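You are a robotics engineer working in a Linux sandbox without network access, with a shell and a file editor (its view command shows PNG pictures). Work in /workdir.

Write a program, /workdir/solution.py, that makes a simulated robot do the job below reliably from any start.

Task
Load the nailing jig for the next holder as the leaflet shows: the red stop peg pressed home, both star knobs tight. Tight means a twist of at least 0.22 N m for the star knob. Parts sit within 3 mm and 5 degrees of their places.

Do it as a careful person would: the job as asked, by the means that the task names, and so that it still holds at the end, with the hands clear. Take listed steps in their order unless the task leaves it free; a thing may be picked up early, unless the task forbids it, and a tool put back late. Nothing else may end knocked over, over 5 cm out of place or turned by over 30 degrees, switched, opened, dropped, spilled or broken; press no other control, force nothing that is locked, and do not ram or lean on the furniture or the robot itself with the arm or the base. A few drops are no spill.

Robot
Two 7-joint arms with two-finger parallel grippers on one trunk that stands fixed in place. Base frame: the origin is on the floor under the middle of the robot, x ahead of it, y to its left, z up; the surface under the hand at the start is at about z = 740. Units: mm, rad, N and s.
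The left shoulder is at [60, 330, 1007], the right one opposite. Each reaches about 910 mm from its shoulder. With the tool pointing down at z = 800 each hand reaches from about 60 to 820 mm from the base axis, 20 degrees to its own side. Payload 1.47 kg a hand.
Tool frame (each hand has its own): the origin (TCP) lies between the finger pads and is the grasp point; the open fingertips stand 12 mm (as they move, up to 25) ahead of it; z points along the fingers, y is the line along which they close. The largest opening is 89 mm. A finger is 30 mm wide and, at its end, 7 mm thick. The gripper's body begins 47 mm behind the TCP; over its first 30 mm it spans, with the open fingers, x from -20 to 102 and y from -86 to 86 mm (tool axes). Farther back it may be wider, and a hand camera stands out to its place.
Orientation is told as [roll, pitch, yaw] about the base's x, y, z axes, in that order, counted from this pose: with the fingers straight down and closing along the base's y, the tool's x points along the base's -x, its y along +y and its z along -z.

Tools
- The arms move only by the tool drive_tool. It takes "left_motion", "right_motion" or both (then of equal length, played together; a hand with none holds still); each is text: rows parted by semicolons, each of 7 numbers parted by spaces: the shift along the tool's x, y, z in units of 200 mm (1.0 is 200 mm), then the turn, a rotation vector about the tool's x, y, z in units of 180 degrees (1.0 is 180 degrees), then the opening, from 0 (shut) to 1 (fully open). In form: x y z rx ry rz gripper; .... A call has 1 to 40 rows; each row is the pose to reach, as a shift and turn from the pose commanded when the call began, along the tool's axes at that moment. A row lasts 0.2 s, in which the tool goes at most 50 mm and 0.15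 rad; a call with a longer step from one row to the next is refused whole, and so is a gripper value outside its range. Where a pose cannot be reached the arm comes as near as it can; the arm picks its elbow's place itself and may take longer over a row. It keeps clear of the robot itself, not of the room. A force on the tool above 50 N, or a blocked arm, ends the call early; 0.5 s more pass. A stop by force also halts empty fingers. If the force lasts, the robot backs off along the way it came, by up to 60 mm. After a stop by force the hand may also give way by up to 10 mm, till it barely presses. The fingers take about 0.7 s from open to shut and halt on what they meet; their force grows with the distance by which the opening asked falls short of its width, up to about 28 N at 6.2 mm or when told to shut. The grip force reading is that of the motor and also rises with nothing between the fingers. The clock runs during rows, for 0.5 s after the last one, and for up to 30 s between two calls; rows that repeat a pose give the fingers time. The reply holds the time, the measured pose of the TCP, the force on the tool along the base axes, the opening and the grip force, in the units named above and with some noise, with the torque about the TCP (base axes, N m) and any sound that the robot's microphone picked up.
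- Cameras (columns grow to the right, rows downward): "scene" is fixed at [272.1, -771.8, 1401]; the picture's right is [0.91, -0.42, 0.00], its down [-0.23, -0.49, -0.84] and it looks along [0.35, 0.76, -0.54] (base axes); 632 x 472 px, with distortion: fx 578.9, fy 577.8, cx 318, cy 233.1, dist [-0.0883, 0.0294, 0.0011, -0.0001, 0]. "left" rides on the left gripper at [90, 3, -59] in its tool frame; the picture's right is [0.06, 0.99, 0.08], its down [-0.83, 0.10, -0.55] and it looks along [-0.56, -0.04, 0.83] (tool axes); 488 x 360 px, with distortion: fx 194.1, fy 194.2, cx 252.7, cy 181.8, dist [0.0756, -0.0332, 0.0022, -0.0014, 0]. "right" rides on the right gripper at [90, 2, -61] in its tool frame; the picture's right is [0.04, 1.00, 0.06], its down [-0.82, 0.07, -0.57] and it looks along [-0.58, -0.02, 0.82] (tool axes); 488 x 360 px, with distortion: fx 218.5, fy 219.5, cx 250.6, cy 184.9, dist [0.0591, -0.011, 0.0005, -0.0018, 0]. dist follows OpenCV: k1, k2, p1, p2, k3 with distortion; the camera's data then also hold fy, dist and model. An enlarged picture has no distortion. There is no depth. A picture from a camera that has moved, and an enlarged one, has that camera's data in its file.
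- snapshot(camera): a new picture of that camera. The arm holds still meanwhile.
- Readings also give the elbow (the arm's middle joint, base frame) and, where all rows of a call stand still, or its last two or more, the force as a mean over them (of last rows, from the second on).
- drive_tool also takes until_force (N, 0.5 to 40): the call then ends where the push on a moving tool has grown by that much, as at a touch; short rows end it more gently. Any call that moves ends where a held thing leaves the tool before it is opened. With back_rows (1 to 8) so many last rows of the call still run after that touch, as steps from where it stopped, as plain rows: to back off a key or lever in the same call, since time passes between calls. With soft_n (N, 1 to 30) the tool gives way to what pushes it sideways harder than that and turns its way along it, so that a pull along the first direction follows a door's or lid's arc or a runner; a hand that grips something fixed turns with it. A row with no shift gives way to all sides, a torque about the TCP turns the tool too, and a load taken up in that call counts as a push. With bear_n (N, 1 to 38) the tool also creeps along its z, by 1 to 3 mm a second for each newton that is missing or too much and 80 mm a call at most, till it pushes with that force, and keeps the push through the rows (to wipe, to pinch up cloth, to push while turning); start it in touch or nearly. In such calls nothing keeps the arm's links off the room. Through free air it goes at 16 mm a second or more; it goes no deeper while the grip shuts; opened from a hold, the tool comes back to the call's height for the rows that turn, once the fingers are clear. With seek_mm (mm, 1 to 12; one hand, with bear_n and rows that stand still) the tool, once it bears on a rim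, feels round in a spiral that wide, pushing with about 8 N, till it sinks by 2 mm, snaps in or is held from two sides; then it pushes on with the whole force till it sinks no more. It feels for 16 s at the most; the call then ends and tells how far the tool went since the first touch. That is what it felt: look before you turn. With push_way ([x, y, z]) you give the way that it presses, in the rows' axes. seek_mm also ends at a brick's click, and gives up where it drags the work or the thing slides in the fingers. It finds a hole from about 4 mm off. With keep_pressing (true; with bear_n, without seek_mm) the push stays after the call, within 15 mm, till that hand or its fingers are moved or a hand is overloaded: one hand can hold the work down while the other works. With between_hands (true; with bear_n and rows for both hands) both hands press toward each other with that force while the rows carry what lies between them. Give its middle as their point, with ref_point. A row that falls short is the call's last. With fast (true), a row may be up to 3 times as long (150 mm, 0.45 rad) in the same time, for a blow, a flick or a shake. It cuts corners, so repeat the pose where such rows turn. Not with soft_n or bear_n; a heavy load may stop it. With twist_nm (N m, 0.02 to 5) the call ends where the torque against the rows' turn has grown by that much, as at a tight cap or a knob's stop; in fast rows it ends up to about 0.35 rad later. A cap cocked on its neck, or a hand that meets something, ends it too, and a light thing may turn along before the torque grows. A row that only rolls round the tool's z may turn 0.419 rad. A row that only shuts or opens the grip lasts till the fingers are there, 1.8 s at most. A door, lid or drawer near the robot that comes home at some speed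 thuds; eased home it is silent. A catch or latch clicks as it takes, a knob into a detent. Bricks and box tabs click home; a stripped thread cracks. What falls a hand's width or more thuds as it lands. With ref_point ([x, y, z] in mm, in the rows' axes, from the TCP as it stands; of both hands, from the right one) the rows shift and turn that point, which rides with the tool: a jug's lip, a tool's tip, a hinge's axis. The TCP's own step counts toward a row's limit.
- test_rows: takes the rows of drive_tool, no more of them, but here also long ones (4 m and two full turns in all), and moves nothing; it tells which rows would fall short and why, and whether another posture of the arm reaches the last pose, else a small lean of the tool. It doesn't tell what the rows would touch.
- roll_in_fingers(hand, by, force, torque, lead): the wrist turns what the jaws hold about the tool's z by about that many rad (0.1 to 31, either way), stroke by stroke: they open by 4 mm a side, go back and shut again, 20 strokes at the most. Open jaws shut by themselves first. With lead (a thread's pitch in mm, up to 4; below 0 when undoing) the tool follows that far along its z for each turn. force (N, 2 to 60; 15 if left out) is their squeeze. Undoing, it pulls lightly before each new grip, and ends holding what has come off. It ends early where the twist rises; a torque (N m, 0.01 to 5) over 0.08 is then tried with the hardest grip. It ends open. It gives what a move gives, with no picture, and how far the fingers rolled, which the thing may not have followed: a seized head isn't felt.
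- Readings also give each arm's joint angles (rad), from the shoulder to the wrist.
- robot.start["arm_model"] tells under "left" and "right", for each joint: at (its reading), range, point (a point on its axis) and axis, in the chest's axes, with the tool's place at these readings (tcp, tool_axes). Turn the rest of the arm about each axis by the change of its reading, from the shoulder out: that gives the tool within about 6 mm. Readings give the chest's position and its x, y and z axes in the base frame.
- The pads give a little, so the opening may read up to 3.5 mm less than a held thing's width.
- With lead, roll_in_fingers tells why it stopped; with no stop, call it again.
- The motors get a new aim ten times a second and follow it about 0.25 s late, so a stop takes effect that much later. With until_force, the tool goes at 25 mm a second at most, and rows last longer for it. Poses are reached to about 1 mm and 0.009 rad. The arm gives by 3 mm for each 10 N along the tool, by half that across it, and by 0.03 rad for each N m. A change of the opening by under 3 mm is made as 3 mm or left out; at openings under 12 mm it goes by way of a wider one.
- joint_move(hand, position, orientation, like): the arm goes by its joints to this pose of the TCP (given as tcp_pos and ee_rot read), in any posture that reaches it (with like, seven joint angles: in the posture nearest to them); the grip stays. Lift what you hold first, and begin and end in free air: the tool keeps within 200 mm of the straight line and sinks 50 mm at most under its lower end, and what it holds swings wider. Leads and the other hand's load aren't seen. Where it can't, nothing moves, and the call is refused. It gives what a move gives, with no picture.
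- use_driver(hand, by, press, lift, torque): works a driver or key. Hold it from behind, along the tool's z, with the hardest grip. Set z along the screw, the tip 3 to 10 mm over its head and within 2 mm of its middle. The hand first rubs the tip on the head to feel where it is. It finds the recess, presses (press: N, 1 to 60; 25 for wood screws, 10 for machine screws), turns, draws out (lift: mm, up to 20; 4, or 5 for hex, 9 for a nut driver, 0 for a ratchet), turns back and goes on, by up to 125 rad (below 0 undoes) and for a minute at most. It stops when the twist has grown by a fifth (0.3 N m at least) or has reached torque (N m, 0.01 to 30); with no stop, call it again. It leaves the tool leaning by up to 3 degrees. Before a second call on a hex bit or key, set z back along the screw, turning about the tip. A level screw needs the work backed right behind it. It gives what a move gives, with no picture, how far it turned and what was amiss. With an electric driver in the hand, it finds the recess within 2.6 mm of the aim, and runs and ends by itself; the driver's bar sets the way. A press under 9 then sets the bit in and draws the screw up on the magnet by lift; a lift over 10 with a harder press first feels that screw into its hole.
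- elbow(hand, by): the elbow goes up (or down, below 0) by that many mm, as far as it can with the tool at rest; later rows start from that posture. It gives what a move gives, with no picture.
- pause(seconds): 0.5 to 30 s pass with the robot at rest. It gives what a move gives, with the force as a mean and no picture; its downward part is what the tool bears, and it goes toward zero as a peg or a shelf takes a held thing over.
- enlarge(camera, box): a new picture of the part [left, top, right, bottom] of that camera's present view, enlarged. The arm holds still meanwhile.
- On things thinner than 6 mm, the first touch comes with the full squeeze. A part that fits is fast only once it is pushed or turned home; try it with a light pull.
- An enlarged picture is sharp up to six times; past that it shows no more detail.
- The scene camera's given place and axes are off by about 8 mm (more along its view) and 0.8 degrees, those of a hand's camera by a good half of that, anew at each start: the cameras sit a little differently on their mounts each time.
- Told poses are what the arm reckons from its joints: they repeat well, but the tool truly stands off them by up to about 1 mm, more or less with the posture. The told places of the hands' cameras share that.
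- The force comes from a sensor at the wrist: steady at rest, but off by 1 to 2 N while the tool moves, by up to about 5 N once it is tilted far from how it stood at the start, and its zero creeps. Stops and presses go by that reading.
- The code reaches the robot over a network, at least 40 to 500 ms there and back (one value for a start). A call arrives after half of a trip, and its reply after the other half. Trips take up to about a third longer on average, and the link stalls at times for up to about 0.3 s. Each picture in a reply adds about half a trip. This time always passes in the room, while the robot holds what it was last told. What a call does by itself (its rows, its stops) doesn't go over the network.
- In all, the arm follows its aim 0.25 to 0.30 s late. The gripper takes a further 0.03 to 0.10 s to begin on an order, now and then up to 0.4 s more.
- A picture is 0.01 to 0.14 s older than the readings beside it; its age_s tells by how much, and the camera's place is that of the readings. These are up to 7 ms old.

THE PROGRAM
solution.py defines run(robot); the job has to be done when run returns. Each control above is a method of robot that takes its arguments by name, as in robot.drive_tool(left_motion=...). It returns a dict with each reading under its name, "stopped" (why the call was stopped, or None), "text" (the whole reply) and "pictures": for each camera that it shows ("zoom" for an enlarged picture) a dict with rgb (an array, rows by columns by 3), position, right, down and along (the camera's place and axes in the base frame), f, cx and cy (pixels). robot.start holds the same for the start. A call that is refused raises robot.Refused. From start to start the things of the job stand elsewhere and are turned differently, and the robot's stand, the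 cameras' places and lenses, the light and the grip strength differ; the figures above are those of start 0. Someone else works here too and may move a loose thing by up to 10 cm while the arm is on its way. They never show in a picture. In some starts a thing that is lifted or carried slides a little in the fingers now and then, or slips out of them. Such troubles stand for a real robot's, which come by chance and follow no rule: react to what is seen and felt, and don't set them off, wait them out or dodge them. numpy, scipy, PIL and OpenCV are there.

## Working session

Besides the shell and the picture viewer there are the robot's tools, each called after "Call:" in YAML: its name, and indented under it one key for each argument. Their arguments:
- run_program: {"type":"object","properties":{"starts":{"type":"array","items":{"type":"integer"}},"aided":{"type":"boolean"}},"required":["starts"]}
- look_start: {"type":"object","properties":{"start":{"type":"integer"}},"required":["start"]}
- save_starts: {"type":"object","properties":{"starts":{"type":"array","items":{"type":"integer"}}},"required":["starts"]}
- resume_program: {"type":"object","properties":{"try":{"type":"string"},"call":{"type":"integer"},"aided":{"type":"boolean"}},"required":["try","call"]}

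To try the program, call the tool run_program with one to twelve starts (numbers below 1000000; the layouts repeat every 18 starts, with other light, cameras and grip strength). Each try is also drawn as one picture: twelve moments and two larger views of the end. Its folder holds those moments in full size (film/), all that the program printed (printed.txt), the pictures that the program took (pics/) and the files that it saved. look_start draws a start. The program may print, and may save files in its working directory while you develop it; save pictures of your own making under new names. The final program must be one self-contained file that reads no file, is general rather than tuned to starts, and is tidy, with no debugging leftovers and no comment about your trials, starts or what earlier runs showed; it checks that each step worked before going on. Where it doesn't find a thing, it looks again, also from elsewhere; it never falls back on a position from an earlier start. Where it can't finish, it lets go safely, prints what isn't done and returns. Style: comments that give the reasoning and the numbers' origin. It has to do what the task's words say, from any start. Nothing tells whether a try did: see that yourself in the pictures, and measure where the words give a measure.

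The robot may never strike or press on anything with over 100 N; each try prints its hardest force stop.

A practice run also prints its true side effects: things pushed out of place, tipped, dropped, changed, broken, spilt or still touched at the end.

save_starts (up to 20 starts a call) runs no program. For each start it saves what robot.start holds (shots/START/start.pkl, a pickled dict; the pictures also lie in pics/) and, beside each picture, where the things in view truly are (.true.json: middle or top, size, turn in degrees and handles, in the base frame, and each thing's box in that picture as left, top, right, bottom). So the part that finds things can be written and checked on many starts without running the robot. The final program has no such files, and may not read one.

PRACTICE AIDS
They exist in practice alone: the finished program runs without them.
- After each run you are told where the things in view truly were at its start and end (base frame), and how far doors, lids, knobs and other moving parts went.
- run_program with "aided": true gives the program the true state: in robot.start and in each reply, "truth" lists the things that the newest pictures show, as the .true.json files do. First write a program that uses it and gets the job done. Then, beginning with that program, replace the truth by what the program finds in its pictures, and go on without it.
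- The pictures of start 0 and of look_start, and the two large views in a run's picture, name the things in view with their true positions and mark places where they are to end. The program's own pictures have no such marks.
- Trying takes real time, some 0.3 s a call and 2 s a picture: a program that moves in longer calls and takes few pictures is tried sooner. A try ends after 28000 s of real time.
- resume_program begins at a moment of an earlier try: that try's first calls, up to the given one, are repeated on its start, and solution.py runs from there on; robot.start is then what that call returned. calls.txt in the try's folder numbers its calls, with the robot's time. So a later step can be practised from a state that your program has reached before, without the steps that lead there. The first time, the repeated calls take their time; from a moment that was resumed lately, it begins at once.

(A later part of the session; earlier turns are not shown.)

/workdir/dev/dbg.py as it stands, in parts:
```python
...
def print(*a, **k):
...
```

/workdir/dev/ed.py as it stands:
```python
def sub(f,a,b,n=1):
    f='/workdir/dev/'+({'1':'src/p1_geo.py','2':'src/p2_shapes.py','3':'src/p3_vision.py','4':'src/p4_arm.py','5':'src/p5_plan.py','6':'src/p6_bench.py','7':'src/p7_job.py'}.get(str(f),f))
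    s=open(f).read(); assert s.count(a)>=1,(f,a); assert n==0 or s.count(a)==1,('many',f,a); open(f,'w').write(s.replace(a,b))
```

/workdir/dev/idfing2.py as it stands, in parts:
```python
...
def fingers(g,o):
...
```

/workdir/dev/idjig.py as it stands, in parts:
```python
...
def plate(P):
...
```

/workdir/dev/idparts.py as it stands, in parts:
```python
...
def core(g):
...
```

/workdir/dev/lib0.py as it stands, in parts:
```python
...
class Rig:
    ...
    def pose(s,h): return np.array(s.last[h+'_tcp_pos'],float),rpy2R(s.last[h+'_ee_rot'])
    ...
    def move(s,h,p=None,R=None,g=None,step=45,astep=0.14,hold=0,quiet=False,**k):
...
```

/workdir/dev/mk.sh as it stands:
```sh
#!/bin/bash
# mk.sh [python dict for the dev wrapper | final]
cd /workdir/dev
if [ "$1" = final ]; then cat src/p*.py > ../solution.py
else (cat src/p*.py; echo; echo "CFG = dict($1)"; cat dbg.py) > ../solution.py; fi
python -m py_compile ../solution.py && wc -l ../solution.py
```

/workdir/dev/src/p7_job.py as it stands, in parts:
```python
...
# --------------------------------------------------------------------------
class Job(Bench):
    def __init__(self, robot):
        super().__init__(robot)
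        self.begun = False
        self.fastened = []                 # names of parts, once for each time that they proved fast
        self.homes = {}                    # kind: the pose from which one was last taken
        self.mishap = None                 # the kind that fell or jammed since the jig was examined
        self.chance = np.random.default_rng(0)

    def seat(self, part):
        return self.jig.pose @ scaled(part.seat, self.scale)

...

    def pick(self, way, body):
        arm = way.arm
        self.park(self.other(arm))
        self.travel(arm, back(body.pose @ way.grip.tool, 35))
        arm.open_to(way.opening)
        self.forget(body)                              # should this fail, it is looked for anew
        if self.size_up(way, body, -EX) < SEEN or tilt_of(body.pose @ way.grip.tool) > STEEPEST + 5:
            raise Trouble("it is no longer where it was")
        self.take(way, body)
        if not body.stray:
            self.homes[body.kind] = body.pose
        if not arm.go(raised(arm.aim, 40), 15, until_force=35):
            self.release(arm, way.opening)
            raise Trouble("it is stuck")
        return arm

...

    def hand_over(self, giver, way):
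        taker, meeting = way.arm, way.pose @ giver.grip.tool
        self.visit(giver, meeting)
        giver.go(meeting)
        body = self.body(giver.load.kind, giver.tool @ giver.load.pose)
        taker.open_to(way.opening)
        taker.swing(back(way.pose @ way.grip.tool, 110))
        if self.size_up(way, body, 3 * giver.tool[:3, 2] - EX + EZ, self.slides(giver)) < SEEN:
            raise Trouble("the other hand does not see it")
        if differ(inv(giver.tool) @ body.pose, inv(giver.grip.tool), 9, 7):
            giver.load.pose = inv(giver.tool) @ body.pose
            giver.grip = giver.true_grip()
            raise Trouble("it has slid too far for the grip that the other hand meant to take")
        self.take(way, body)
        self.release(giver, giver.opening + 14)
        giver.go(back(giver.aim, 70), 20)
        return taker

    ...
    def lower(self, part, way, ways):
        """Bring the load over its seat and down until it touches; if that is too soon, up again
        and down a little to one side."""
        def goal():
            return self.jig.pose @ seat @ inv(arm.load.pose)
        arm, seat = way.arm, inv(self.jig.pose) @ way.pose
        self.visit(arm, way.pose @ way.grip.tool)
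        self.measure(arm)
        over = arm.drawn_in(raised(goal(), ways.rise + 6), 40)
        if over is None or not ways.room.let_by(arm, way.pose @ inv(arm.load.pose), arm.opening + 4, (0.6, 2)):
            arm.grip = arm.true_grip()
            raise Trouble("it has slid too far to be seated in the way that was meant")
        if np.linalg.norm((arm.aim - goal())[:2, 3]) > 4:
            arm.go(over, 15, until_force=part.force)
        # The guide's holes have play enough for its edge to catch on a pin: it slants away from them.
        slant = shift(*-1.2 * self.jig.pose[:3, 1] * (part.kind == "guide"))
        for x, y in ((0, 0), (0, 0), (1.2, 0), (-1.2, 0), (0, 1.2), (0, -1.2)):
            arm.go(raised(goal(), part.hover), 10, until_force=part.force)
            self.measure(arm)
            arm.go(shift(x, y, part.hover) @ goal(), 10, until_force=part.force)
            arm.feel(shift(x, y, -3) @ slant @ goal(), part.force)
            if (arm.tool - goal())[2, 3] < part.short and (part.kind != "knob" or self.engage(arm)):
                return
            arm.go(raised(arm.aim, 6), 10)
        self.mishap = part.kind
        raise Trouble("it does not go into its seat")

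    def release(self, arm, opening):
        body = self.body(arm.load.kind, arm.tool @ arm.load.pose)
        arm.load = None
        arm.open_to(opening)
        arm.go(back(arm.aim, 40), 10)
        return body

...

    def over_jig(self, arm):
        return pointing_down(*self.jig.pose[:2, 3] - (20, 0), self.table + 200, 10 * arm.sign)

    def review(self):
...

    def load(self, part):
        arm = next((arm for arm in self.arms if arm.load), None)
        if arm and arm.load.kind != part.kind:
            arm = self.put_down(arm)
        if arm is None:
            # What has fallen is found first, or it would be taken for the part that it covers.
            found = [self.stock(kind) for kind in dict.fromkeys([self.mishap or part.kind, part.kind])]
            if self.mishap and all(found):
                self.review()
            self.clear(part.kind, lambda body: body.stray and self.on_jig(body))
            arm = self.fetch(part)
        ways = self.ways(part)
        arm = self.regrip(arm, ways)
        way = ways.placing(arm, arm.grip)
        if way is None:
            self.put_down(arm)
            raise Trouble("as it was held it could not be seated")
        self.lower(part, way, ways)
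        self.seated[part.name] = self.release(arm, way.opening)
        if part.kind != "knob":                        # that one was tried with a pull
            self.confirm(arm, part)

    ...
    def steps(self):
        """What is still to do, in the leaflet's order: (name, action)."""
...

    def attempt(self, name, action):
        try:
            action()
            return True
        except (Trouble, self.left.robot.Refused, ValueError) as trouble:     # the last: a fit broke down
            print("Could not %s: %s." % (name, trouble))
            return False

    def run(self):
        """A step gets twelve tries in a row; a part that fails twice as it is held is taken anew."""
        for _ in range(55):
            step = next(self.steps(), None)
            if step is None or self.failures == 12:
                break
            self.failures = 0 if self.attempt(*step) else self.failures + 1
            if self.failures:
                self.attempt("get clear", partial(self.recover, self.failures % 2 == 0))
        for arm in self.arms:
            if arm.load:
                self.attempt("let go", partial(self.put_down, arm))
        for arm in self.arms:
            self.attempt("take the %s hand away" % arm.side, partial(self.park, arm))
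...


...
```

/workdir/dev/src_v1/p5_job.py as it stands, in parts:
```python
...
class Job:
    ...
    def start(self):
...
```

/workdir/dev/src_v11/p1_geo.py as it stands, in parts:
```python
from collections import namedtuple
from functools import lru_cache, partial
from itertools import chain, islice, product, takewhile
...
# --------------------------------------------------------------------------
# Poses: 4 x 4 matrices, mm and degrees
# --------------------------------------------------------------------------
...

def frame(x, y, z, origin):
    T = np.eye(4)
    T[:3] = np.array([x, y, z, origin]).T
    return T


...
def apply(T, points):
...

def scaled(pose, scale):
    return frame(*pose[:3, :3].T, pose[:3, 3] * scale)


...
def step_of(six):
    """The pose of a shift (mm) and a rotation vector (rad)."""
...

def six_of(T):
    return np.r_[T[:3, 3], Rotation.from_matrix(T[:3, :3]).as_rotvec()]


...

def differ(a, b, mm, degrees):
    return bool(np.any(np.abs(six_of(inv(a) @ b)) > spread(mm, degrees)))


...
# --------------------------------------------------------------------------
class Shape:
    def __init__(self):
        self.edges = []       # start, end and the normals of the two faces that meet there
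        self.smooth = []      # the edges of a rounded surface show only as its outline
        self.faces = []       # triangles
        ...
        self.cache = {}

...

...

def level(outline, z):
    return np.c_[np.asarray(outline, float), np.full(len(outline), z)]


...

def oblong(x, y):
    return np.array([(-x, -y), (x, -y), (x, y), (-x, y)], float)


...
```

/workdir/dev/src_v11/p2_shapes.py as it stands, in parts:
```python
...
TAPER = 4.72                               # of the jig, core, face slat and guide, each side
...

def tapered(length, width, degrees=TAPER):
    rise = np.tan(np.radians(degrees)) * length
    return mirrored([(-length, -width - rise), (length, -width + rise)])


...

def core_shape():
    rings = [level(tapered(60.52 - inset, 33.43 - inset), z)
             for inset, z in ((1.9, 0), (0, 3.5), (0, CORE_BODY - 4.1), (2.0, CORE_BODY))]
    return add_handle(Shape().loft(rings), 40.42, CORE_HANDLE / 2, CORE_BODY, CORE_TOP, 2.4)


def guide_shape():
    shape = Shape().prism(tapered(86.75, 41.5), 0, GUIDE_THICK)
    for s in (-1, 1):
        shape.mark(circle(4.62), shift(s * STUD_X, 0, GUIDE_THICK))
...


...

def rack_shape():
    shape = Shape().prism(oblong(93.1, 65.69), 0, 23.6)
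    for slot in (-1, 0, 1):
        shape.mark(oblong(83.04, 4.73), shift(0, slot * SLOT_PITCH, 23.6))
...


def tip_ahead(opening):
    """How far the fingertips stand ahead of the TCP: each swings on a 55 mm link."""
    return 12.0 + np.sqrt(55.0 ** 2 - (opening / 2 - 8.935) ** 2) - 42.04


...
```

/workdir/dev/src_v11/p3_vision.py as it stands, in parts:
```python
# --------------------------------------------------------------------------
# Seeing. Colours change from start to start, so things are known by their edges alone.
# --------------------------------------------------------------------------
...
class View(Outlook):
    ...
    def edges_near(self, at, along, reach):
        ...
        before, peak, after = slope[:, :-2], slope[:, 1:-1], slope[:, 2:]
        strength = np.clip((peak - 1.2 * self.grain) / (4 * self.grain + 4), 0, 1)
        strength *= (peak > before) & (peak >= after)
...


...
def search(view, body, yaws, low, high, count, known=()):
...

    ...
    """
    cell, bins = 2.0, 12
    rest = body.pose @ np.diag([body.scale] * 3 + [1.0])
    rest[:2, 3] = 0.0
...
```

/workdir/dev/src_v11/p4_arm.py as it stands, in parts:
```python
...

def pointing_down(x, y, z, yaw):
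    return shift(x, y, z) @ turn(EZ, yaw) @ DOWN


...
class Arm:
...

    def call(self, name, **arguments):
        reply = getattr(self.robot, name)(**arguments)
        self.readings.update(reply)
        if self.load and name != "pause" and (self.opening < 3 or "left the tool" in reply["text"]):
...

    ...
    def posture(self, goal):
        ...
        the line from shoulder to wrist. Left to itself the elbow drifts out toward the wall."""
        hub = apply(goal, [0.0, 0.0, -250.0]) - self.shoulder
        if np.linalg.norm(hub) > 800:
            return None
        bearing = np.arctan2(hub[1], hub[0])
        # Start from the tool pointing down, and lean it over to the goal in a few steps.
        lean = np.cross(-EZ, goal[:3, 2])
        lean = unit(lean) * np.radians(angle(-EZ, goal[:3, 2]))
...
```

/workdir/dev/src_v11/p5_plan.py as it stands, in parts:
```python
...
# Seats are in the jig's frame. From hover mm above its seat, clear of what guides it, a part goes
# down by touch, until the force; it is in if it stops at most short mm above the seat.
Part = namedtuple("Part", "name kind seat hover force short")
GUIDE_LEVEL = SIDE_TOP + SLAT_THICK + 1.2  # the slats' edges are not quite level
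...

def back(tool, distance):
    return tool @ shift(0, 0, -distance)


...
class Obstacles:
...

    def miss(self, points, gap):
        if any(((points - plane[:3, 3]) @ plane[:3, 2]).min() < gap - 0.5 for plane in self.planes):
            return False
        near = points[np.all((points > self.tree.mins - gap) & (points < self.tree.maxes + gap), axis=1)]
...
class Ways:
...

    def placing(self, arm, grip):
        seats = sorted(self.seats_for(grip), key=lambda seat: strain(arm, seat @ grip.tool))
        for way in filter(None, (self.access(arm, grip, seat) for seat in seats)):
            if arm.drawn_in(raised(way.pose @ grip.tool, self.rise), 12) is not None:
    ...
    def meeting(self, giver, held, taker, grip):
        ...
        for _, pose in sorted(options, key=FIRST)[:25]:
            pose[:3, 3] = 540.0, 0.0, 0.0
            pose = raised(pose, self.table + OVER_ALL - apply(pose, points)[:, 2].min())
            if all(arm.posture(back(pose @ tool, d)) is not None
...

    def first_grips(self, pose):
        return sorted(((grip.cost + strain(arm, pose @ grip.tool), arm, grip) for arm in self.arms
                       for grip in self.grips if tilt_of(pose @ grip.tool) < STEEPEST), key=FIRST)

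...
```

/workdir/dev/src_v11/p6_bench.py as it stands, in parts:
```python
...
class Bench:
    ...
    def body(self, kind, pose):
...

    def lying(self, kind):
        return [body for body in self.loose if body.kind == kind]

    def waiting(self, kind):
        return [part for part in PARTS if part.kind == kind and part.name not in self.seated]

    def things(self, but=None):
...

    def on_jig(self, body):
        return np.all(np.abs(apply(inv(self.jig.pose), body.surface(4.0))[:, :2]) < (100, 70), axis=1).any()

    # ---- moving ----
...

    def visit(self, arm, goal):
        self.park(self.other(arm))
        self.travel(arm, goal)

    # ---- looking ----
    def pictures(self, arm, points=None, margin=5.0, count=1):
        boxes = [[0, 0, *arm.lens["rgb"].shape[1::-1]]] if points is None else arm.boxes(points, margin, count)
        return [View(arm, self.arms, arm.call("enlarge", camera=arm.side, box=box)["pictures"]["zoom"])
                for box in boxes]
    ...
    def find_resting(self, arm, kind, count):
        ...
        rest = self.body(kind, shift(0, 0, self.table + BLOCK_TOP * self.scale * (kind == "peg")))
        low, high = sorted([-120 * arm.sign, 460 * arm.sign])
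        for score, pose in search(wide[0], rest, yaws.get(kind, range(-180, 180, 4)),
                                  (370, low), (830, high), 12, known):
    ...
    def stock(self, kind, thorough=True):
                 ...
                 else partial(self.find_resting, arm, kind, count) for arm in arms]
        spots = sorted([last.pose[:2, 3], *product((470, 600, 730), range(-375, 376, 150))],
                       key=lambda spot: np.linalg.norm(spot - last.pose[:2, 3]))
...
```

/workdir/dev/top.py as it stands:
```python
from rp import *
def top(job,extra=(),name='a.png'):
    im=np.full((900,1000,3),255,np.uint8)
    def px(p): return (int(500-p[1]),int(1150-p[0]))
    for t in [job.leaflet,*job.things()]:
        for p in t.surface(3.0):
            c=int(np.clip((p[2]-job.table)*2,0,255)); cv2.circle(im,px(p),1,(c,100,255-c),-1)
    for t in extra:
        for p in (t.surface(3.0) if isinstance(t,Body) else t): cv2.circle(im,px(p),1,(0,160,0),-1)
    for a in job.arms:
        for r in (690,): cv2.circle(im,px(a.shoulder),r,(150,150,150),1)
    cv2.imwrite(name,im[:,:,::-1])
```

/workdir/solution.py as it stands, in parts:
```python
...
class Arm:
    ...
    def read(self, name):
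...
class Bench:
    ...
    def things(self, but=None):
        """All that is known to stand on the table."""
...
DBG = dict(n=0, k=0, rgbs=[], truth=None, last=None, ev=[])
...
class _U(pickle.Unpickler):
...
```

```bash
cd /workdir/dev && grep -n "above 50\|overload\|exceed" /workdir/runs/047_start114/log.txt | cut -c1-300; grep -n "press" /workdir/runs/047_start114/log.txt | cut -c1-260 | head -40; ls /workdir/runs/047_start114; cat /workdir/runs/047_start114/printed.txt | head -30
```

```text
245:== step 6 press the stop peg home call #243 cpu 99
247:   #245 t394 l swing<travel<visit<press [614.3  37.4 890.4] yaw -72.8 tilt 0.1 F [-0.3  0.1  0.2] M [-0.01 -0.03  0.  ] op 47.4 gf 0.0  
248:   #246 t395 l drive<open_to<press<attempt [614.4  37.4 890.4] yaw -72.8 tilt 0.1 F [-0.4  0.2  0.1] M [-0.03 -0.06  0.  ] op 0.0 gf 22.4  
249:   #247 t396 l drive<go<press<attempt [614.6  37.7 867.3] yaw -72.8 tilt 0.2 F [-0.7 -0.2  0.1] M [ 0.04 -0.11  0.01] op 0.0 gf 23.0 {'until_force': 3} 
250:   #248 t399 l drive<feel<press<attempt [614.8  37.4 858.3] yaw -72.8 tilt 0.2 F [-0.4 -0.1  1.2] M [ 0.06 -0.03  0.  ] op 0.0 gf 22.9 {'until_force': 3} stopped in row 9 (left hand): TOUCH
251:   #249 t400 l drive<rest_force<press<attempt [614.8  37.3 858.3] yaw -72.8 tilt 0.1 F [-0.3 -0.4  0.6] M [ 0.05 -0.04  0.  ] op 0.0 gf 22.8  
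252:   #250 t401 l drive<press<attempt<_dattempt [615.6  37.1 858.4] yaw -72.8 tilt 0.0 F [-0.8  0.1  4.4] M [ 0.09  0.03 -0.01] op 0.0 gf 22.4  
253:   #251 t402 l drive<press<attempt<_dattempt [615.6  37.6 858.1] yaw -72.7 tilt 0.2 F [-1.   0.9  9. ] M [ 0.16  0.07 -0.01] op 0.0 gf 22.2  
254:   #252 t404 l drive<press<attempt<_dattempt [615.4  37.4 857.5] yaw -72.7 tilt 0.2 F [-2.   1.3 12.2] M [0.25 0.1  0.01] op 0.0 gf 22.7  
255:   #253 t405 l drive<press<attempt<_dattempt [614.2  38.4 853. ] yaw -72.7 tilt 0.2 F [-0.4  0.2  0.2] M [-0.04 -0.04  0.  ] op 0.0 gf 12.1  heard: snap | stops so far: 1, the hardest at 50 N | stopped in row 3 (left hand): the force on the tool passed its
256:   #254 t406 l drive<go<press<attempt [616.5  37.6 866.5] yaw -72.7 tilt 0.2 F [-0.1 -0.4  0.1] M [ 0.05 -0.01  0.  ] op 0.0 gf 0.1  stops so far: 1, the hardest at 50 N
257:   #255 t407 l drive<go<press<attempt [615.1  36.8 893.5] yaw -72.7 tilt 0.2 F [-0.3 -0.4  0. ] M [ 0.05 -0.04 -0.02] op 0.0 gf 0.1  stops so far: 1, the hardest at 50 N
258:   #256 t408 l drive<open_to<press<attempt [615.   36.9 893.6] yaw -72.7 tilt 0.2 F [-0.2 -0.4  0. ] M [ 0.06 -0.02 -0.01] op 60.2 gf 0.0  stops so far: 1, the hardest at 50 N
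calls.txt
ck0_2.pkl
ck10_332.pkl
ck11_360.pkl
ck12_372.pkl
ck13_384.pkl
ck1_51.pkl
ck2_83.pkl
ck3_119.pkl
ck4_153.pkl
ck5_211.pkl
ck6_243.pkl
ck7_260.pkl
ck8_291.pkl
ck9_319.pkl
ckE_397.pkl
dump
film
film.png
log.txt
ov
pics
printed.txt
solution.py
steps 14 calls 397 cpu 176 | #397 The jig is loaded.
```

View /workdir/runs/047_start111/film.png

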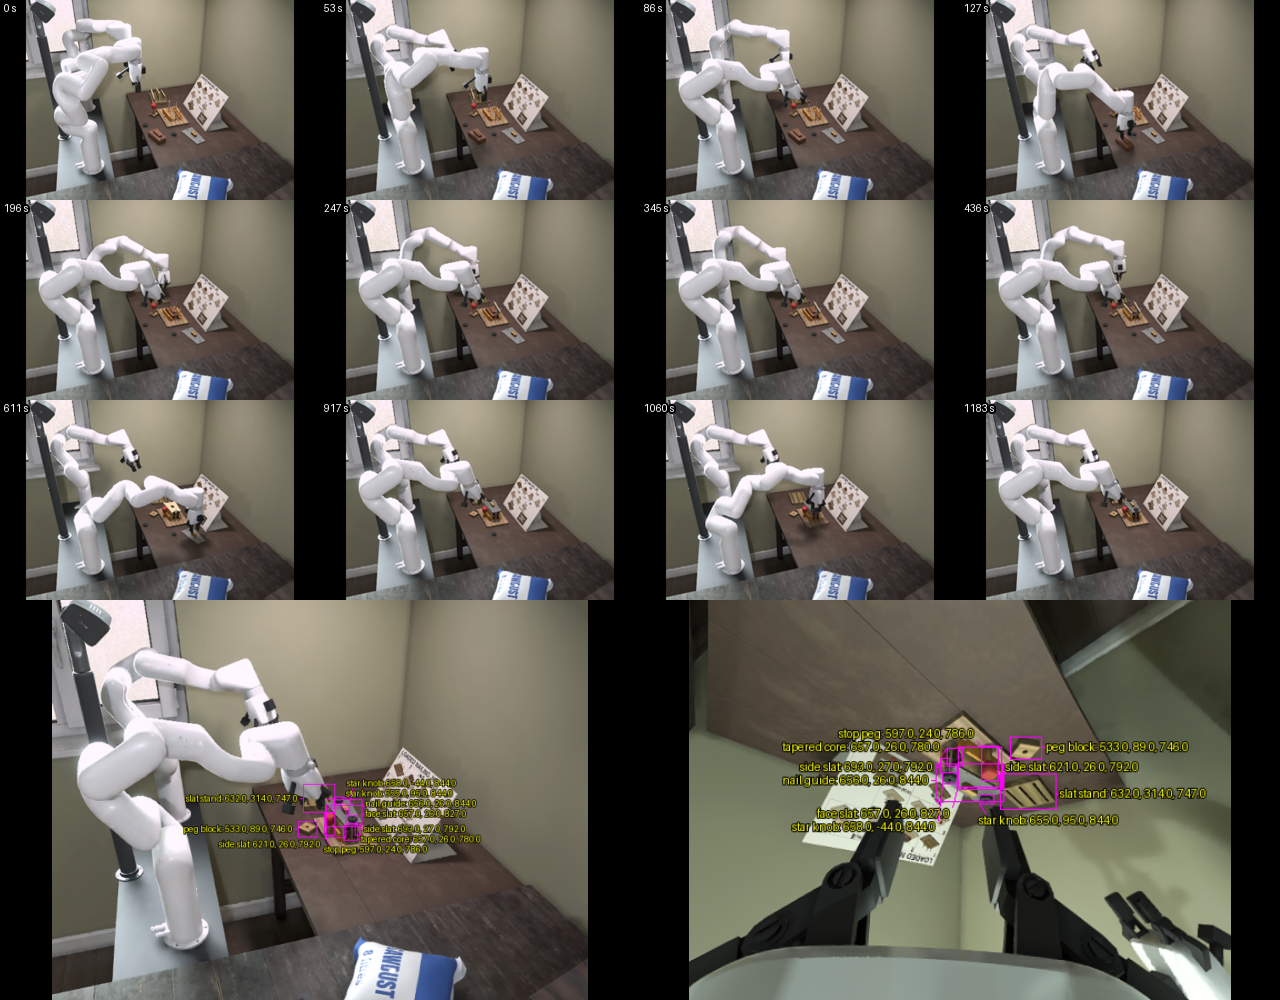

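```bash
cd /workdir/runs && for d in 0[3-4]*; do [ -f $d/log.txt ] && grep -m1 "passed its" $d/log.txt | sed -E "s/^ *(#[0-9]+) t[0-9]+ ([lr]) ([^ ]*) .*(hardest at [0-9]+ N).*/$d \1 \2 \3 \4/" | cut -c1-150; done; df -h /workdir | tail -1; du -sh /workdir/runs
```

```text
030_start51 #1009 r drive<press<attempt<_dattempt hardest at 50 N
030_start55 #324 l drive<press<attempt<_dattempt hardest at 50 N
030_start57 #276 r drive<open_to<release<load hardest at 50 N
037_start66 #250 r drive<press<attempt<_dattempt hardest at 50 N
037_start70 #257 l drive<press<attempt<_dattempt hardest at 50 N
039_start75 #250 l drive<press<attempt<_dattempt hardest at 50 N
047_start114 #253 l drive<press<attempt<_dattempt hardest at 50 N
/dev/vda        252G   20G   62G  24% /
18G	/workdir/runs
```

```bash
cd /workdir/dev && for w in 100 105 110 115 120; do echo $w $(cat src/p*.py | awk -v w=$w 'length>w' | wc -l); done; python -m pyflakes --version 2>/dev/null; python -m pycodestyle --version 2>/dev/null; python -m black --version 2>/dev/null
```

```text
100 122
105 56
110 20
115 1
120 0
```

```bash
cd /workdir/runs && grep -l CRASH 0[3-4]*/printed.txt; grep -l "crack" */log.txt | head; grep -h -o "heard: [a-z, ]*" 047*/log.txt | sort | uniq -c; grep -h "roll_in\|tighten<" 047_start106/log.txt | grep -i "rolled" | cut -c1-520; python - <<'E'
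import pickle,glob,numpy as np
f=sorted(glob.glob('/workdir/shots/*/start.pkl'))[0]
d=pickle.load(open(f,'rb'));m=d['arm_model']['left']
np.set_printoptions(precision=1,suppress=True)
P=np.array(m['point']);print(P);print(m['tcp'],m['tool_axes']);print(np.array(m['range']))
E
```

```text
033_start54/printed.txt
038_start63/printed.txt
     11 heard: snap
      1 heard: snap 
   #331 t652 l tighten<attempt<_dattempt<run [686.8  73.6 871.5] yaw -11.3 tilt 0.6 F [ 0.4 -0.1 -0.1] M [0.03 0.08 0.  ] op 50.4 gf 0.1 {'by': 25.0, 'torque': 0.33, 'lead': np.float64(1.4043067703326186)} fingers rolled: 21.118 | strokes: 7
   #332 t688 l tighten<attempt<_dattempt<run [685.9  74.1 870.9] yaw 93.6 tilt 0.9 F [ 0.1 -0.5  0. ] M [0.08 0.05 0.  ] op 49.7 gf 0.1 {'by': 25.0, 'torque': 0.33, 'lead': np.float64(1.4043067703326186)} fingers rolled: 5.376 | strokes: 4 | stopped: the twist at the wrist rose to the torque asked for
   #371 t844 r tighten<attempt<_dattempt<run [687.8 -61.3 871. ] yaw 32.8 tilt 1.0 F [ 0.   0.5 -0.2] M [-0.07 -0.02  0.  ] op 50.4 gf 0.1 {'by': 25.0, 'torque': 0.33, 'lead': np.float64(1.4043067703326186)} fingers rolled: 21.118 | strokes: 7
   #372 t878 r tighten<attempt<_dattempt<run [687.9 -61.6 870.3] yaw 172.7 tilt 0.6 F [-0.1  0.2  0.2] M [-0.01 -0.03  0.  ] op 49.7 gf 0.1 {'by': 25.0, 'torque': 0.33, 'lead': np.float64(1.4043067703326186)} fingers rolled: 4.468 | strokes: 4 | stopped: the twist at the wrist rose to the torque asked for
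   #384 t914 l tighten<attempt<_dattempt<run [686.1  74.3 868.3] yaw -83.9 tilt 0.2 F [ 0.1 -0.5  0.3] M [0.08 0.04 0.  ] op 49.3 gf 0.1 {'by': 25.0, 'torque': 0.33, 'lead': np.float64(1.4043067703326186)} fingers rolled: 0.0 | strokes: 2 | stopped: the twist at the wrist rose to the torque asked for
   #396 t952 r tighten<attempt<_dattempt<run [688.4 -61.3 868.3] yaw -6.7 tilt 0.4 F [0.  0.2 0.2] M [-0.04 -0.02  0.  ] op 50.4 gf 0.0 {'by': 25.0, 'torque': 0.33, 'lead': np.float64(1.4043067703326186)} fingers rolled: 0.017 | strokes: 2 | stopped: the twist at the wrist rose to the torque asked for
[[ 60.  330.    0. ]
 [ 60.  330.    0. ]
 [  5.3 397.7 279.8]
 [ 45.1 367.1 295. ]
 [318.7 151.7 340.8]
 [318.7 151.7 340.8]
 [377.6 103.8 243.8]]
[377.4, 103.6, 94.0] [[-1.0, -0.0027, 0.0013], [-0.0027, 1.0, -0.0012], [-0.0013, -0.0012, -1.0]]
[[-3.1  3.1]
 [-2.   2.1]
 [-3.1  3.1]
 [-0.1  3.2]
 [-3.1  3.1]
 [-1.7  3.1]
 [-3.1  3.1]]
```

```bash
cd /workdir/runs && cat 033_start54/printed.txt | cut -c1-1500; cat 038_start63/printed.txt | cut -c1-1500; tail -12 033_start54/log.txt | cut -c1-200;  tail -12 038_start63/log.txt | cut -c1-200
```

```text
steps 8 calls 302 cpu 4 | CRASH n _instead
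  File "solution.py", line 1689, in hand_over
    taker, meeting = way.arm, way.pose @ giver.grip.tool
                     ^^^^^^^
AttributeError: 'NoneType' object has no attribute 'arm'

    raise LinAlgError("Singular matrix")
numpy.linalg.LinAlgError: Singular matrix

  File "<string>", line 8, in _instead
  File "solution.py", line 1689, in hand_over
    taker, meeting = way.arm, way.pose @ giver.grip.tool
                     ^^^^^^^
AttributeError: 'NoneType' object has no attribute 'arm'

== SUMMARY steps 8 CRASH n _instead
  File "solution.py", line 1689, in hand_over
    taker, meeting = way.arm, way.pose @ giver.grip.tool
                     ^^^^^^^
AttributeError: 'NoneType' object has no attribute 'arm'
 || 
    solve = np.linalg.inv(faces.transpose(0, 2, 1)).astype(np.float32)
            ~~~~~~~~~~~~~^^^^^^^^^^^^^^^^^^^^^^^^^^
    ainv = _umath_linalg.inv(a, signature=signature)
    raise LinAlgError("Singular matrix")
numpy.linalg.LinAlgError: Singular matrix

== SUMMARY steps 10 #59 Could not seat the core: it is no longer where it was. | #400 Could not seat the right knob: -26013541.1045 is not a number from -7.5 to 7.5. | #407 Could not seat the right kn
    raise LinAlgError("Singular matrix")
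numpy.linalg.LinAlgError: Singular matrix
 || core 0.63/0.5/0.3; far si 0.66/0.8/0.3; near s 0.64/1.1/0.4; face s 0.61/0.6/0.9; stop p 0.67/5.6/0.2; stop p 0.67/0.4/0.3; nail g 0.78/0.8/0.2; left k 0.76/1.4/1.0
```

```bash
cd /workdir/dev && cat t.py | head -30; cat > t_orth.py <<'E'
import glob, sys, os
os.chdir('/tmp')
g={'__name__':'solution'}
import types
m=types.ModuleType('solution'); sys.modules['solution']=m
exec(open('/workdir/solution.py').read(), m.__dict__)
import numpy as np
m.DBG['robot']=None
for f in sorted(glob.glob('/workdir/runs/04[67]*/ckE_*.pkl')):
    _,n,j=m._U(open(f,'rb')).load()
    P=[b.pose for b in j.things()]+[a.aim for a in j.arms]+[a.fix for a in j.arms]+[j.anchor]
    print(f[14:], '%.1e'%max(np.abs(p[:3,:3]@p[:3,:3].T-np.eye(3)).max() for p in P))
E
python t_orth.py
```

```text
from top import *
for run,n in [a.split(':') for a in sys.argv[1:]]:
    f=files(run,n+'_relief')[0]
    d=load(f); self=d['job']; views=d['views']
    for slat in self.lying("side") + self.lying("face"):
        if slat.racked: choose(views, slat, leanings(slat), IN_SLOT, self.things(slat), (2, 1.2, 0.8))
    points = relief(views, d['heights'])
    points = points[(points[:, 2] > self.table + 3.5) & (self.room().tree.query(points)[0] > 4)]
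    body, others = self.body(d['kind'], np.eye(4)), self.things()
    for clump in clumps(points, np.ptp(body.shape.corners(), axis=0).max() / 2, 1):
        s=choose(views[:3], body, matches(clump, body, self.table, 8), spread(3, 3), others, (4, 3, 2, 1.2))
    self.loose.append(body); print(run,'%.2f'%s)
    for rnd in (0,1):
      for b in self.lying('side')+self.lying('face'):
        w=self.ways(self.waiting(b.kind)[0],b); c,way=w.straight(b.pose); how='straight'
        if not way: c,way=w.roundabout(b.pose); how='round'
        print('  ',rnd,b.kind,b.racked,b.pose[:3,3],how,c,way and (way.arm.side,way.grip.width,apply(way.grip.tool,[0,0,tip_ahead(way.grip.width)]),tilt_of(b.pose@way.grip.tool)))
      self.loose=[b for b in self.loose if b.kind!='face']
046_start100/ckE_347.pkl 3.1e-14
046_start105/ckE_420.pkl 3.9e-14
046_start78/ckE_357.pkl 5.3e-14
046_start79/ckE_353.pkl 5.4e-14
046_start80/ckE_290.pkl 2.1e-14
046_start82/ckE_349.pkl 6.2e-14
046_start83/ckE_300.pkl 7.6e-14
046_start84/ckE_301.pkl 4.3e-14
046_start85/ckE_2216.pkl 2.9e-14
046_start88/ckE_414.pkl 3.4e-14
046_start94/ckE_601.pkl 1.7e-14
046_start99/ckE_352.pkl 5.1e-14
047_start106/ckE_402.pkl 8.0e-14
047_start107/ckE_404.pkl 1.2e-13
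047_start108/ckE_399.pkl 6.0e-14
047_start109/ckE_400.pkl 9.8e-14
047_start110/ckE_416.pkl 5.1e-14
047_start111/ckE_498.pkl 8.3e-14
047_start112/ckE_414.pkl 7.4e-14
047_start113/ckE_394.pkl 1.0e-13
047_start114/ckE_397.pkl 6.3e-14
047_start115/ckE_413.pkl 4.0e-14
047_start116/ckE_417.pkl 3.9e-14
047_start117/ckE_397.pkl 5.2e-14
```

```bash
cd /workdir/dev && cat src/p*.py > /tmp/before.py && python - <<'E'
from ed import sub
# ---------------- p1
sub(1,'from collections import namedtuple\n','''"""Load the nailing jig as the leaflet shows.

The leaflet's order: the tapered core, a side slat along each of its flanks, the face slat on top,
the red stop peg pressed home, the nail guide over the two studs, and a star knob tight on each.

Every thing has a model of its edges, which is fitted to enlarged pictures from the hand cameras.
The jig is screwed down, so it also serves to calibrate them. For each part a grip is planned that
can both take it and seat it, if need be by way of the other hand. Over the jig the part is
measured again in the fingers, then lowered by touch, and last looked at in its seat. A step that
does not work out raises Trouble; the job then finds out how things lie and goes on from there.

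Lengths are in mm, angles in degrees and forces in N, unless told otherwise.
"""
from collections import namedtuple
''')
sub(1,"# Poses: 4 x 4 matrices, mm and degrees","# Poses, as 4 x 4 matrices")
sub(1,"def frame(x, y, z, origin):\n",'def frame(x, y, z, origin):\n    """The pose with these axes."""\n')
sub(1,"def scaled(pose, scale):\n",'def scaled(pose, scale):\n    """The same place on a thing that is larger by this factor."""\n')
sub(1,"def six_of(T):\n",'def six_of(T):\n    """The reverse of step_of."""\n')
sub(1,"def differ(a, b, mm, degrees):\n",'def differ(a, b, mm, degrees):\n    """Whether two poses are further apart than this along or about any axis."""\n')
sub(1,"class Shape:\n",'class Shape:\n    """A solid in its own frame, built up piece by piece."""\n\n')
sub(1,"def level(outline, z):\n",'def level(outline, z):\n    """The flat outline as a ring of points at this height."""\n')
sub(1,"def oblong(x, y):\n",'def oblong(x, y):\n    """The outline from -x to x and from -y to y."""\n')
# ---------------- p2
sub(2,"def tapered(length, width, degrees=TAPER):\n",'def tapered(length, width, degrees=TAPER):\n    """The outline from -length to length that is twice this wide in its middle."""\n')
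sub(2,"def core_shape():\n",'def core_shape():\n    """A chamfered block with a handle; origin in the middle of its underside."""\n')
sub(2,"def guide_shape():\n",'def guide_shape():\n    """A plate with two stud holes, four nail holes and a handle; origin as for the core."""\n')
sub(2,"def rack_shape():\n",'def rack_shape():\n    """The stand in whose three slots the slats wait."""\n')
sub(2,'''    """How far the fingertips stand ahead of the TCP: each swings on a 55 mm link."""''',
'''    """How far the fingertips stand ahead of the TCP. Each swings on a 55 mm link, from the 12 mm
    that the robot's data give for the open hand to at most 25 mm."""''')
# ---------------- p3
sub(3,"# Seeing. Colours change from start to start, so things are known by their edges alone.","# Seeing. Light and colours vary, so things are known by their edges alone.")
sub(3,"        strength = np.clip((peak - 1.2 * self.grain)","        # A step counts once it stands out from the grain, and in full at some five times that.\n        strength = np.clip((peak - 1.2 * self.grain)")
sub(3,"    cell, bins = 2.0, 12\n","    cell, bins = 2.0, 12                   # about a pixel of a wide view; edge directions\n")
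# ---------------- p4
sub(4,"def pointing_down(x, y, z, yaw):\n",'def pointing_down(x, y, z, yaw):\n    """A tool pose; at yaw 0 the camera is on the robot\'s side of the hand."""\n')
sub(4,"    def call(self, name, **arguments):\n",'    def call(self, name, **arguments):\n        """Every call also tells whether the load is still there: no part is thinner than 5 mm."""\n')
sub(4,"        hub = apply(goal, [0.0, 0.0, -250.0]) - self.shoulder\n","        # By the arm's model the wrist bends 250 mm behind the TCP, within 800 mm of the shoulder.\n        hub = apply(goal, [0.0, 0.0, -250.0]) - self.shoulder\n")
sub(4,"        # Start from the tool pointing down, and lean it over to the goal in a few steps.\n","        # Start from the tool pointing down, and lean it over to the goal in a few damped steps.\n        # A radian weighs as much as 300 mm, about the length of a link.\n")
# ---------------- p5
sub(5,"""# down by touch, until the force; it is in if it stops at most short mm above the seat.
""","""# down by touch, until the force; it is in if it stops at most short mm above the seat. The forces
# are well over the 2 N by which the sensor errs on the move. The peg still has to be pressed in by
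# 5 mm, and a knob screwed down by 8 mm.
""")
sub(5,"def back(tool, distance):\n",'def back(tool, distance):\n    """The tool drawn back along its fingers."""\n')
sub(5,"    def miss(self, points, gap):\n",'    def miss(self, points, gap):\n        """Whether all these points keep this far off."""\n')
sub(5,"    def placing(self, arm, grip):\n",'    def placing(self, arm, grip):\n        """The easiest way to seat the part with this grip, coming from over the studs."""\n')
sub(5,"    def first_grips(self, pose):\n",'    def first_grips(self, pose):\n        """All (cost, arm, grip) for the part at this pose, the cheapest first."""\n')
sub(5,"            pose[:3, 3] = 540.0, 0.0, 0.0\n","            pose[:3, 3] = 540.0, 0.0, 0.0              # over the table, and in easy reach of both\n")
# ---------------- p6
sub(6,"    def lying(self, kind):\n",'    def lying(self, kind):\n        """The loose bodies of this kind that are known."""\n')
sub(6,"    def waiting(self, kind):\n",'    def waiting(self, kind):\n        """The seats for this kind that are still empty."""\n')
sub(6,"    def on_jig(self, body):\n",'    def on_jig(self, body):\n        """Whether any of it is over the seats, which span 200 by 140 mm of the plate."""\n')
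sub(6,"    def visit(self, arm, goal):\n",'    def visit(self, arm, goal):\n        """Bring this hand over the goal, with the other one out of its way."""\n')
sub(6,"    def pictures(self, arm, points=None, margin=5.0, count=1):\n",'    def pictures(self, arm, points=None, margin=5.0, count=1):\n        """Up to count views of these points, or one of all that the camera sees."""\n')
sub(6,"        low, high = sorted([-120 * arm.sign, 460 * arm.sign])\n","        low, high = sorted([-120 * arm.sign, 460 * arm.sign])        # all of the table that it reaches\n")
sub(6,"        spots = sorted([last.pose","        # The spots cover the table within reach; the search spreads from where the part was last.\n        spots = sorted([last.pose")
# ---------------- p7
sub(7,"class Job(Bench):\n",'class Job(Bench):\n    """The leaflet\'s steps, each with its check, and what to do when one fails."""\n\n')
sub(7,"    def pick(self, way, body):\n",'    def pick(self, way, body):\n        """Take a loose part and lift it; a tight seat may hold it with up to 35 N."""\n')
sub(7,"    def hand_over(self, giver, way):\n",'    def hand_over(self, giver, way):\n        """Pass the load to the other hand, which looks at it first; gives that arm."""\n')
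sub(7,"        for x, y in ((0, 0), (0, 0), (1.2, 0)","        # A step aside is about twice what the pictures may err by.\n        for x, y in ((0, 0), (0, 0), (1.2, 0)")
sub(7,"    def release(self, arm, opening):\n",'    def release(self, arm, opening):\n        """Let go and draw back; gives the load as it then stands."""\n')
sub(7,"    def over_jig(self, arm):\n",'    def over_jig(self, arm):\n        """A pose from which the camera sees all of the jig."""\n')
sub(7,"    def load(self, part):\n",'    def load(self, part):\n        """Bring a part into its seat, from wherever it is: on the table, or still in a hand."""\n')
sub(7,"    def attempt(self, name, action):\n",'    def attempt(self, name, action):\n        """True if the action worked; else tell why not."""\n')
sub(7,'''        """A step gets twelve tries in a row; a part that fails twice as it is held is taken anew."""''',
'''        """A step gets twelve tries in a row, and the fourteen steps about four each on the whole.
        A part that fails twice as it is held is put down and taken anew."""''')
E
cat src/p*.py > /tmp/after.py; cat > same.py <<'E'
import ast,sys
def norm(f):
    t=ast.parse(open(f).read())
    for n in ast.walk(t):
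        if isinstance(n,(ast.Module,ast.ClassDef,ast.FunctionDef)) and ast.get_docstring(n) is not None: n.body=n.body[1:]
    return ast.dump(t)
print('same code:',norm(sys.argv[1])==norm(sys.argv[2]))
# unused names
src=open(sys.argv[2]).read(); t=ast.parse(src)
import re,collections
words=collections.Counter(n.id for n in ast.walk(t) if isinstance(n,ast.Name) and isinstance(n.ctx,ast.Load))+collections.Counter(n.attr for n in ast.walk(t) if isinstance(n,ast.Attribute) and isinstance(n.ctx,ast.Load))
for n in ast.walk(t):
    names=[]
    if isinstance(n,(ast.FunctionDef,ast.ClassDef)): names=[n.name]+([a.arg for a in n.args.args] if isinstance(n,ast.FunctionDef) else [])
    if isinstance(n,ast.Name) and isinstance(n.ctx,ast.Store): names=[n.id]
    if isinstance(n,ast.Attribute) and isinstance(n.ctx,ast.Store): names=[n.attr]
    if isinstance(n,ast.alias): names=[n.asname or n.name]
    for k in names:
        if not words[k] and k not in('_','__init__'): print('unused',k,getattr(n,'lineno',''))
for f in ast.walk(t):
    if isinstance(f,ast.FunctionDef):
        L={n.id for n in ast.walk(f) if isinstance(n,ast.Name) and isinstance(n.ctx,ast.Load)}
        S={n.id for n in ast.walk(f) if isinstance(n,ast.Name) and isinstance(n.ctx,ast.Store)}|{a.arg for a in f.args.args}
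        u=S-L-{'_'}
        if u: print(f.name,u)
E
python same.py /tmp/before.py /tmp/after.py; grep -h "engage" /workdir/runs/047_start10[678]/log.txt | cut -c1-110 | head -12; grep -h "EXAMINE.*\(peg\|knob\)" /workdir/runs/047_start10[678]/log.txt
```

```text
same code: True
relief {'layer'}
slides {'self'}
engage {'self'}
   #321 t565 l drive<engage<lower<load [685.4  74.5 874.9] yaw -1.4 tilt 0.5 F [-1.3  0.2  4.7] M [0.09 0.14 0
   #322 t568 l drive<feel<engage<lower [685.4  74.5 874.9] yaw -1.5 tilt 0.6 F [ 0.2 -0.1 -1.2] M [-0.02  0.12
   #323 t569 l drive<go<engage<lower [685.4  74.5 874.9] yaw -1.5 tilt 0.6 F [ 0.1 -0.2 -0.5] M [ 0.01  0.1  -
   #361 t756 r drive<engage<lower<load [688.1 -60.8 874.2] yaw 43.1 tilt 1.4 F [-4.4 -0.5  4.8] M [-0.09  0.1 
   #362 t759 r drive<feel<engage<lower [688.1 -60.8 874.2] yaw 43.0 tilt 1.3 F [-1.6  0.2 -3. ] M [-0.09  0.03
   #363 t760 r drive<go<engage<lower [688.1 -60.8 874.2] yaw 43.0 tilt 1.3 F [-0.7  0.2 -1.4] M [-0.06  0.02  
   #320 t537 l drive<engage<lower<load [671.9  74.5 878.2] yaw -2.2 tilt 0.4 F [-2.5  1.6  5.3] M [-0.08  0.  
   #321 t540 l drive<feel<engage<lower [672.   74.5 878.2] yaw -2.2 tilt 0.4 F [-1.1  0.8 -0.7] M [-0.11 -0.06
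   #322 t540 l drive<go<engage<lower [672.   74.5 878.2] yaw -2.2 tilt 0.4 F [-0.8  0.7  0.3] M [-0.09 -0.06  
   #361 t737 r drive<engage<lower<load [671.9 -69.7 878.1] yaw 41.8 tilt 0.9 F [-1.  -1.1  3.8] M [0.01 0.1  0
   #362 t740 r drive<feel<engage<lower [671.9 -69.7 878.1] yaw 41.8 tilt 0.9 F [ 0.4 -0.5 -1.3] M [0.03 0.03 0
   #363 t740 r drive<go<engage<lower [671.9 -69.7 878.1] yaw 41.8 tilt 0.9 F [ 0.  -0.1 -0.5] M [-0.01 -0.01  
  EXAMINE #245 stop peg (array([0.02, 0.24, 3.85]), '0.3')
  EXAMINE #266 stop peg (array([-0.09,  0.66, -0.02]), '0.6')
  EXAMINE #337 left knob (array([-0.09, -0.17, -0.03]), '0.8')
  EXAMINE #377 right knob (array([-0.  ,  0.12, -0.01]), '0.4')
  EXAMINE #389 left knob (array([ 0.62, -0.18,  0.08]), '0.3')
  EXAMINE #401 right knob (array([-0.22, -0.21,  0.14]), '0.8')
  EXAMINE #244 stop peg (array([0.05, 0.15, 5.02]), '1.0')
  EXAMINE #265 stop peg (array([-0.  ,  0.42, -0.14]), '0.3')
  EXAMINE #336 left knob (array([-0.  , -0.26,  0.02]), '1.2')
  EXAMINE #378 right knob (array([-0.19, -0.11,  0.22]), '0.3')
  EXAMINE #390 left knob (array([ 0.57, -0.37,  0.15]), '0.7')
  EXAMINE #403 right knob (array([-0.23,  0.13,  0.11]), '0.3')
  EXAMINE #238 stop peg (array([-0.03,  0.34,  4.62]), '0.5')
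  EXAMINE #260 stop peg (array([-0.06,  0.2 , -0.14]), '0.1')
  EXAMINE #331 left knob (array([ 0.24, -0.02,  0.2 ]), '0.3')
  EXAMINE #373 right knob (array([-0.08, -0.19,  0.03]), '0.1')
  EXAMINE #385 left knob (array([ 0.09, -0.22,  0.29]), '0.8')
  EXAMINE #398 right knob (array([-0.02, -0.01, -0.11]), '0.3')
```

```bash
cd /workdir/dev && python - <<'E'
from ed import sub
sub(5,"screwed down by 8 mm","screwed down by 7 mm")
sub(7,"It takes about six turns","It takes about five turns")
E
./mk.sh ""; cd /workdir/runs && rm -rf 00*/pics 01*/pics 02*/pics 00*/dump 01*/dump 02*/dump 2>/dev/null; du -sh /workdir/runs
```

```text
2305 ../solution.py
14G	/workdir/runs
```

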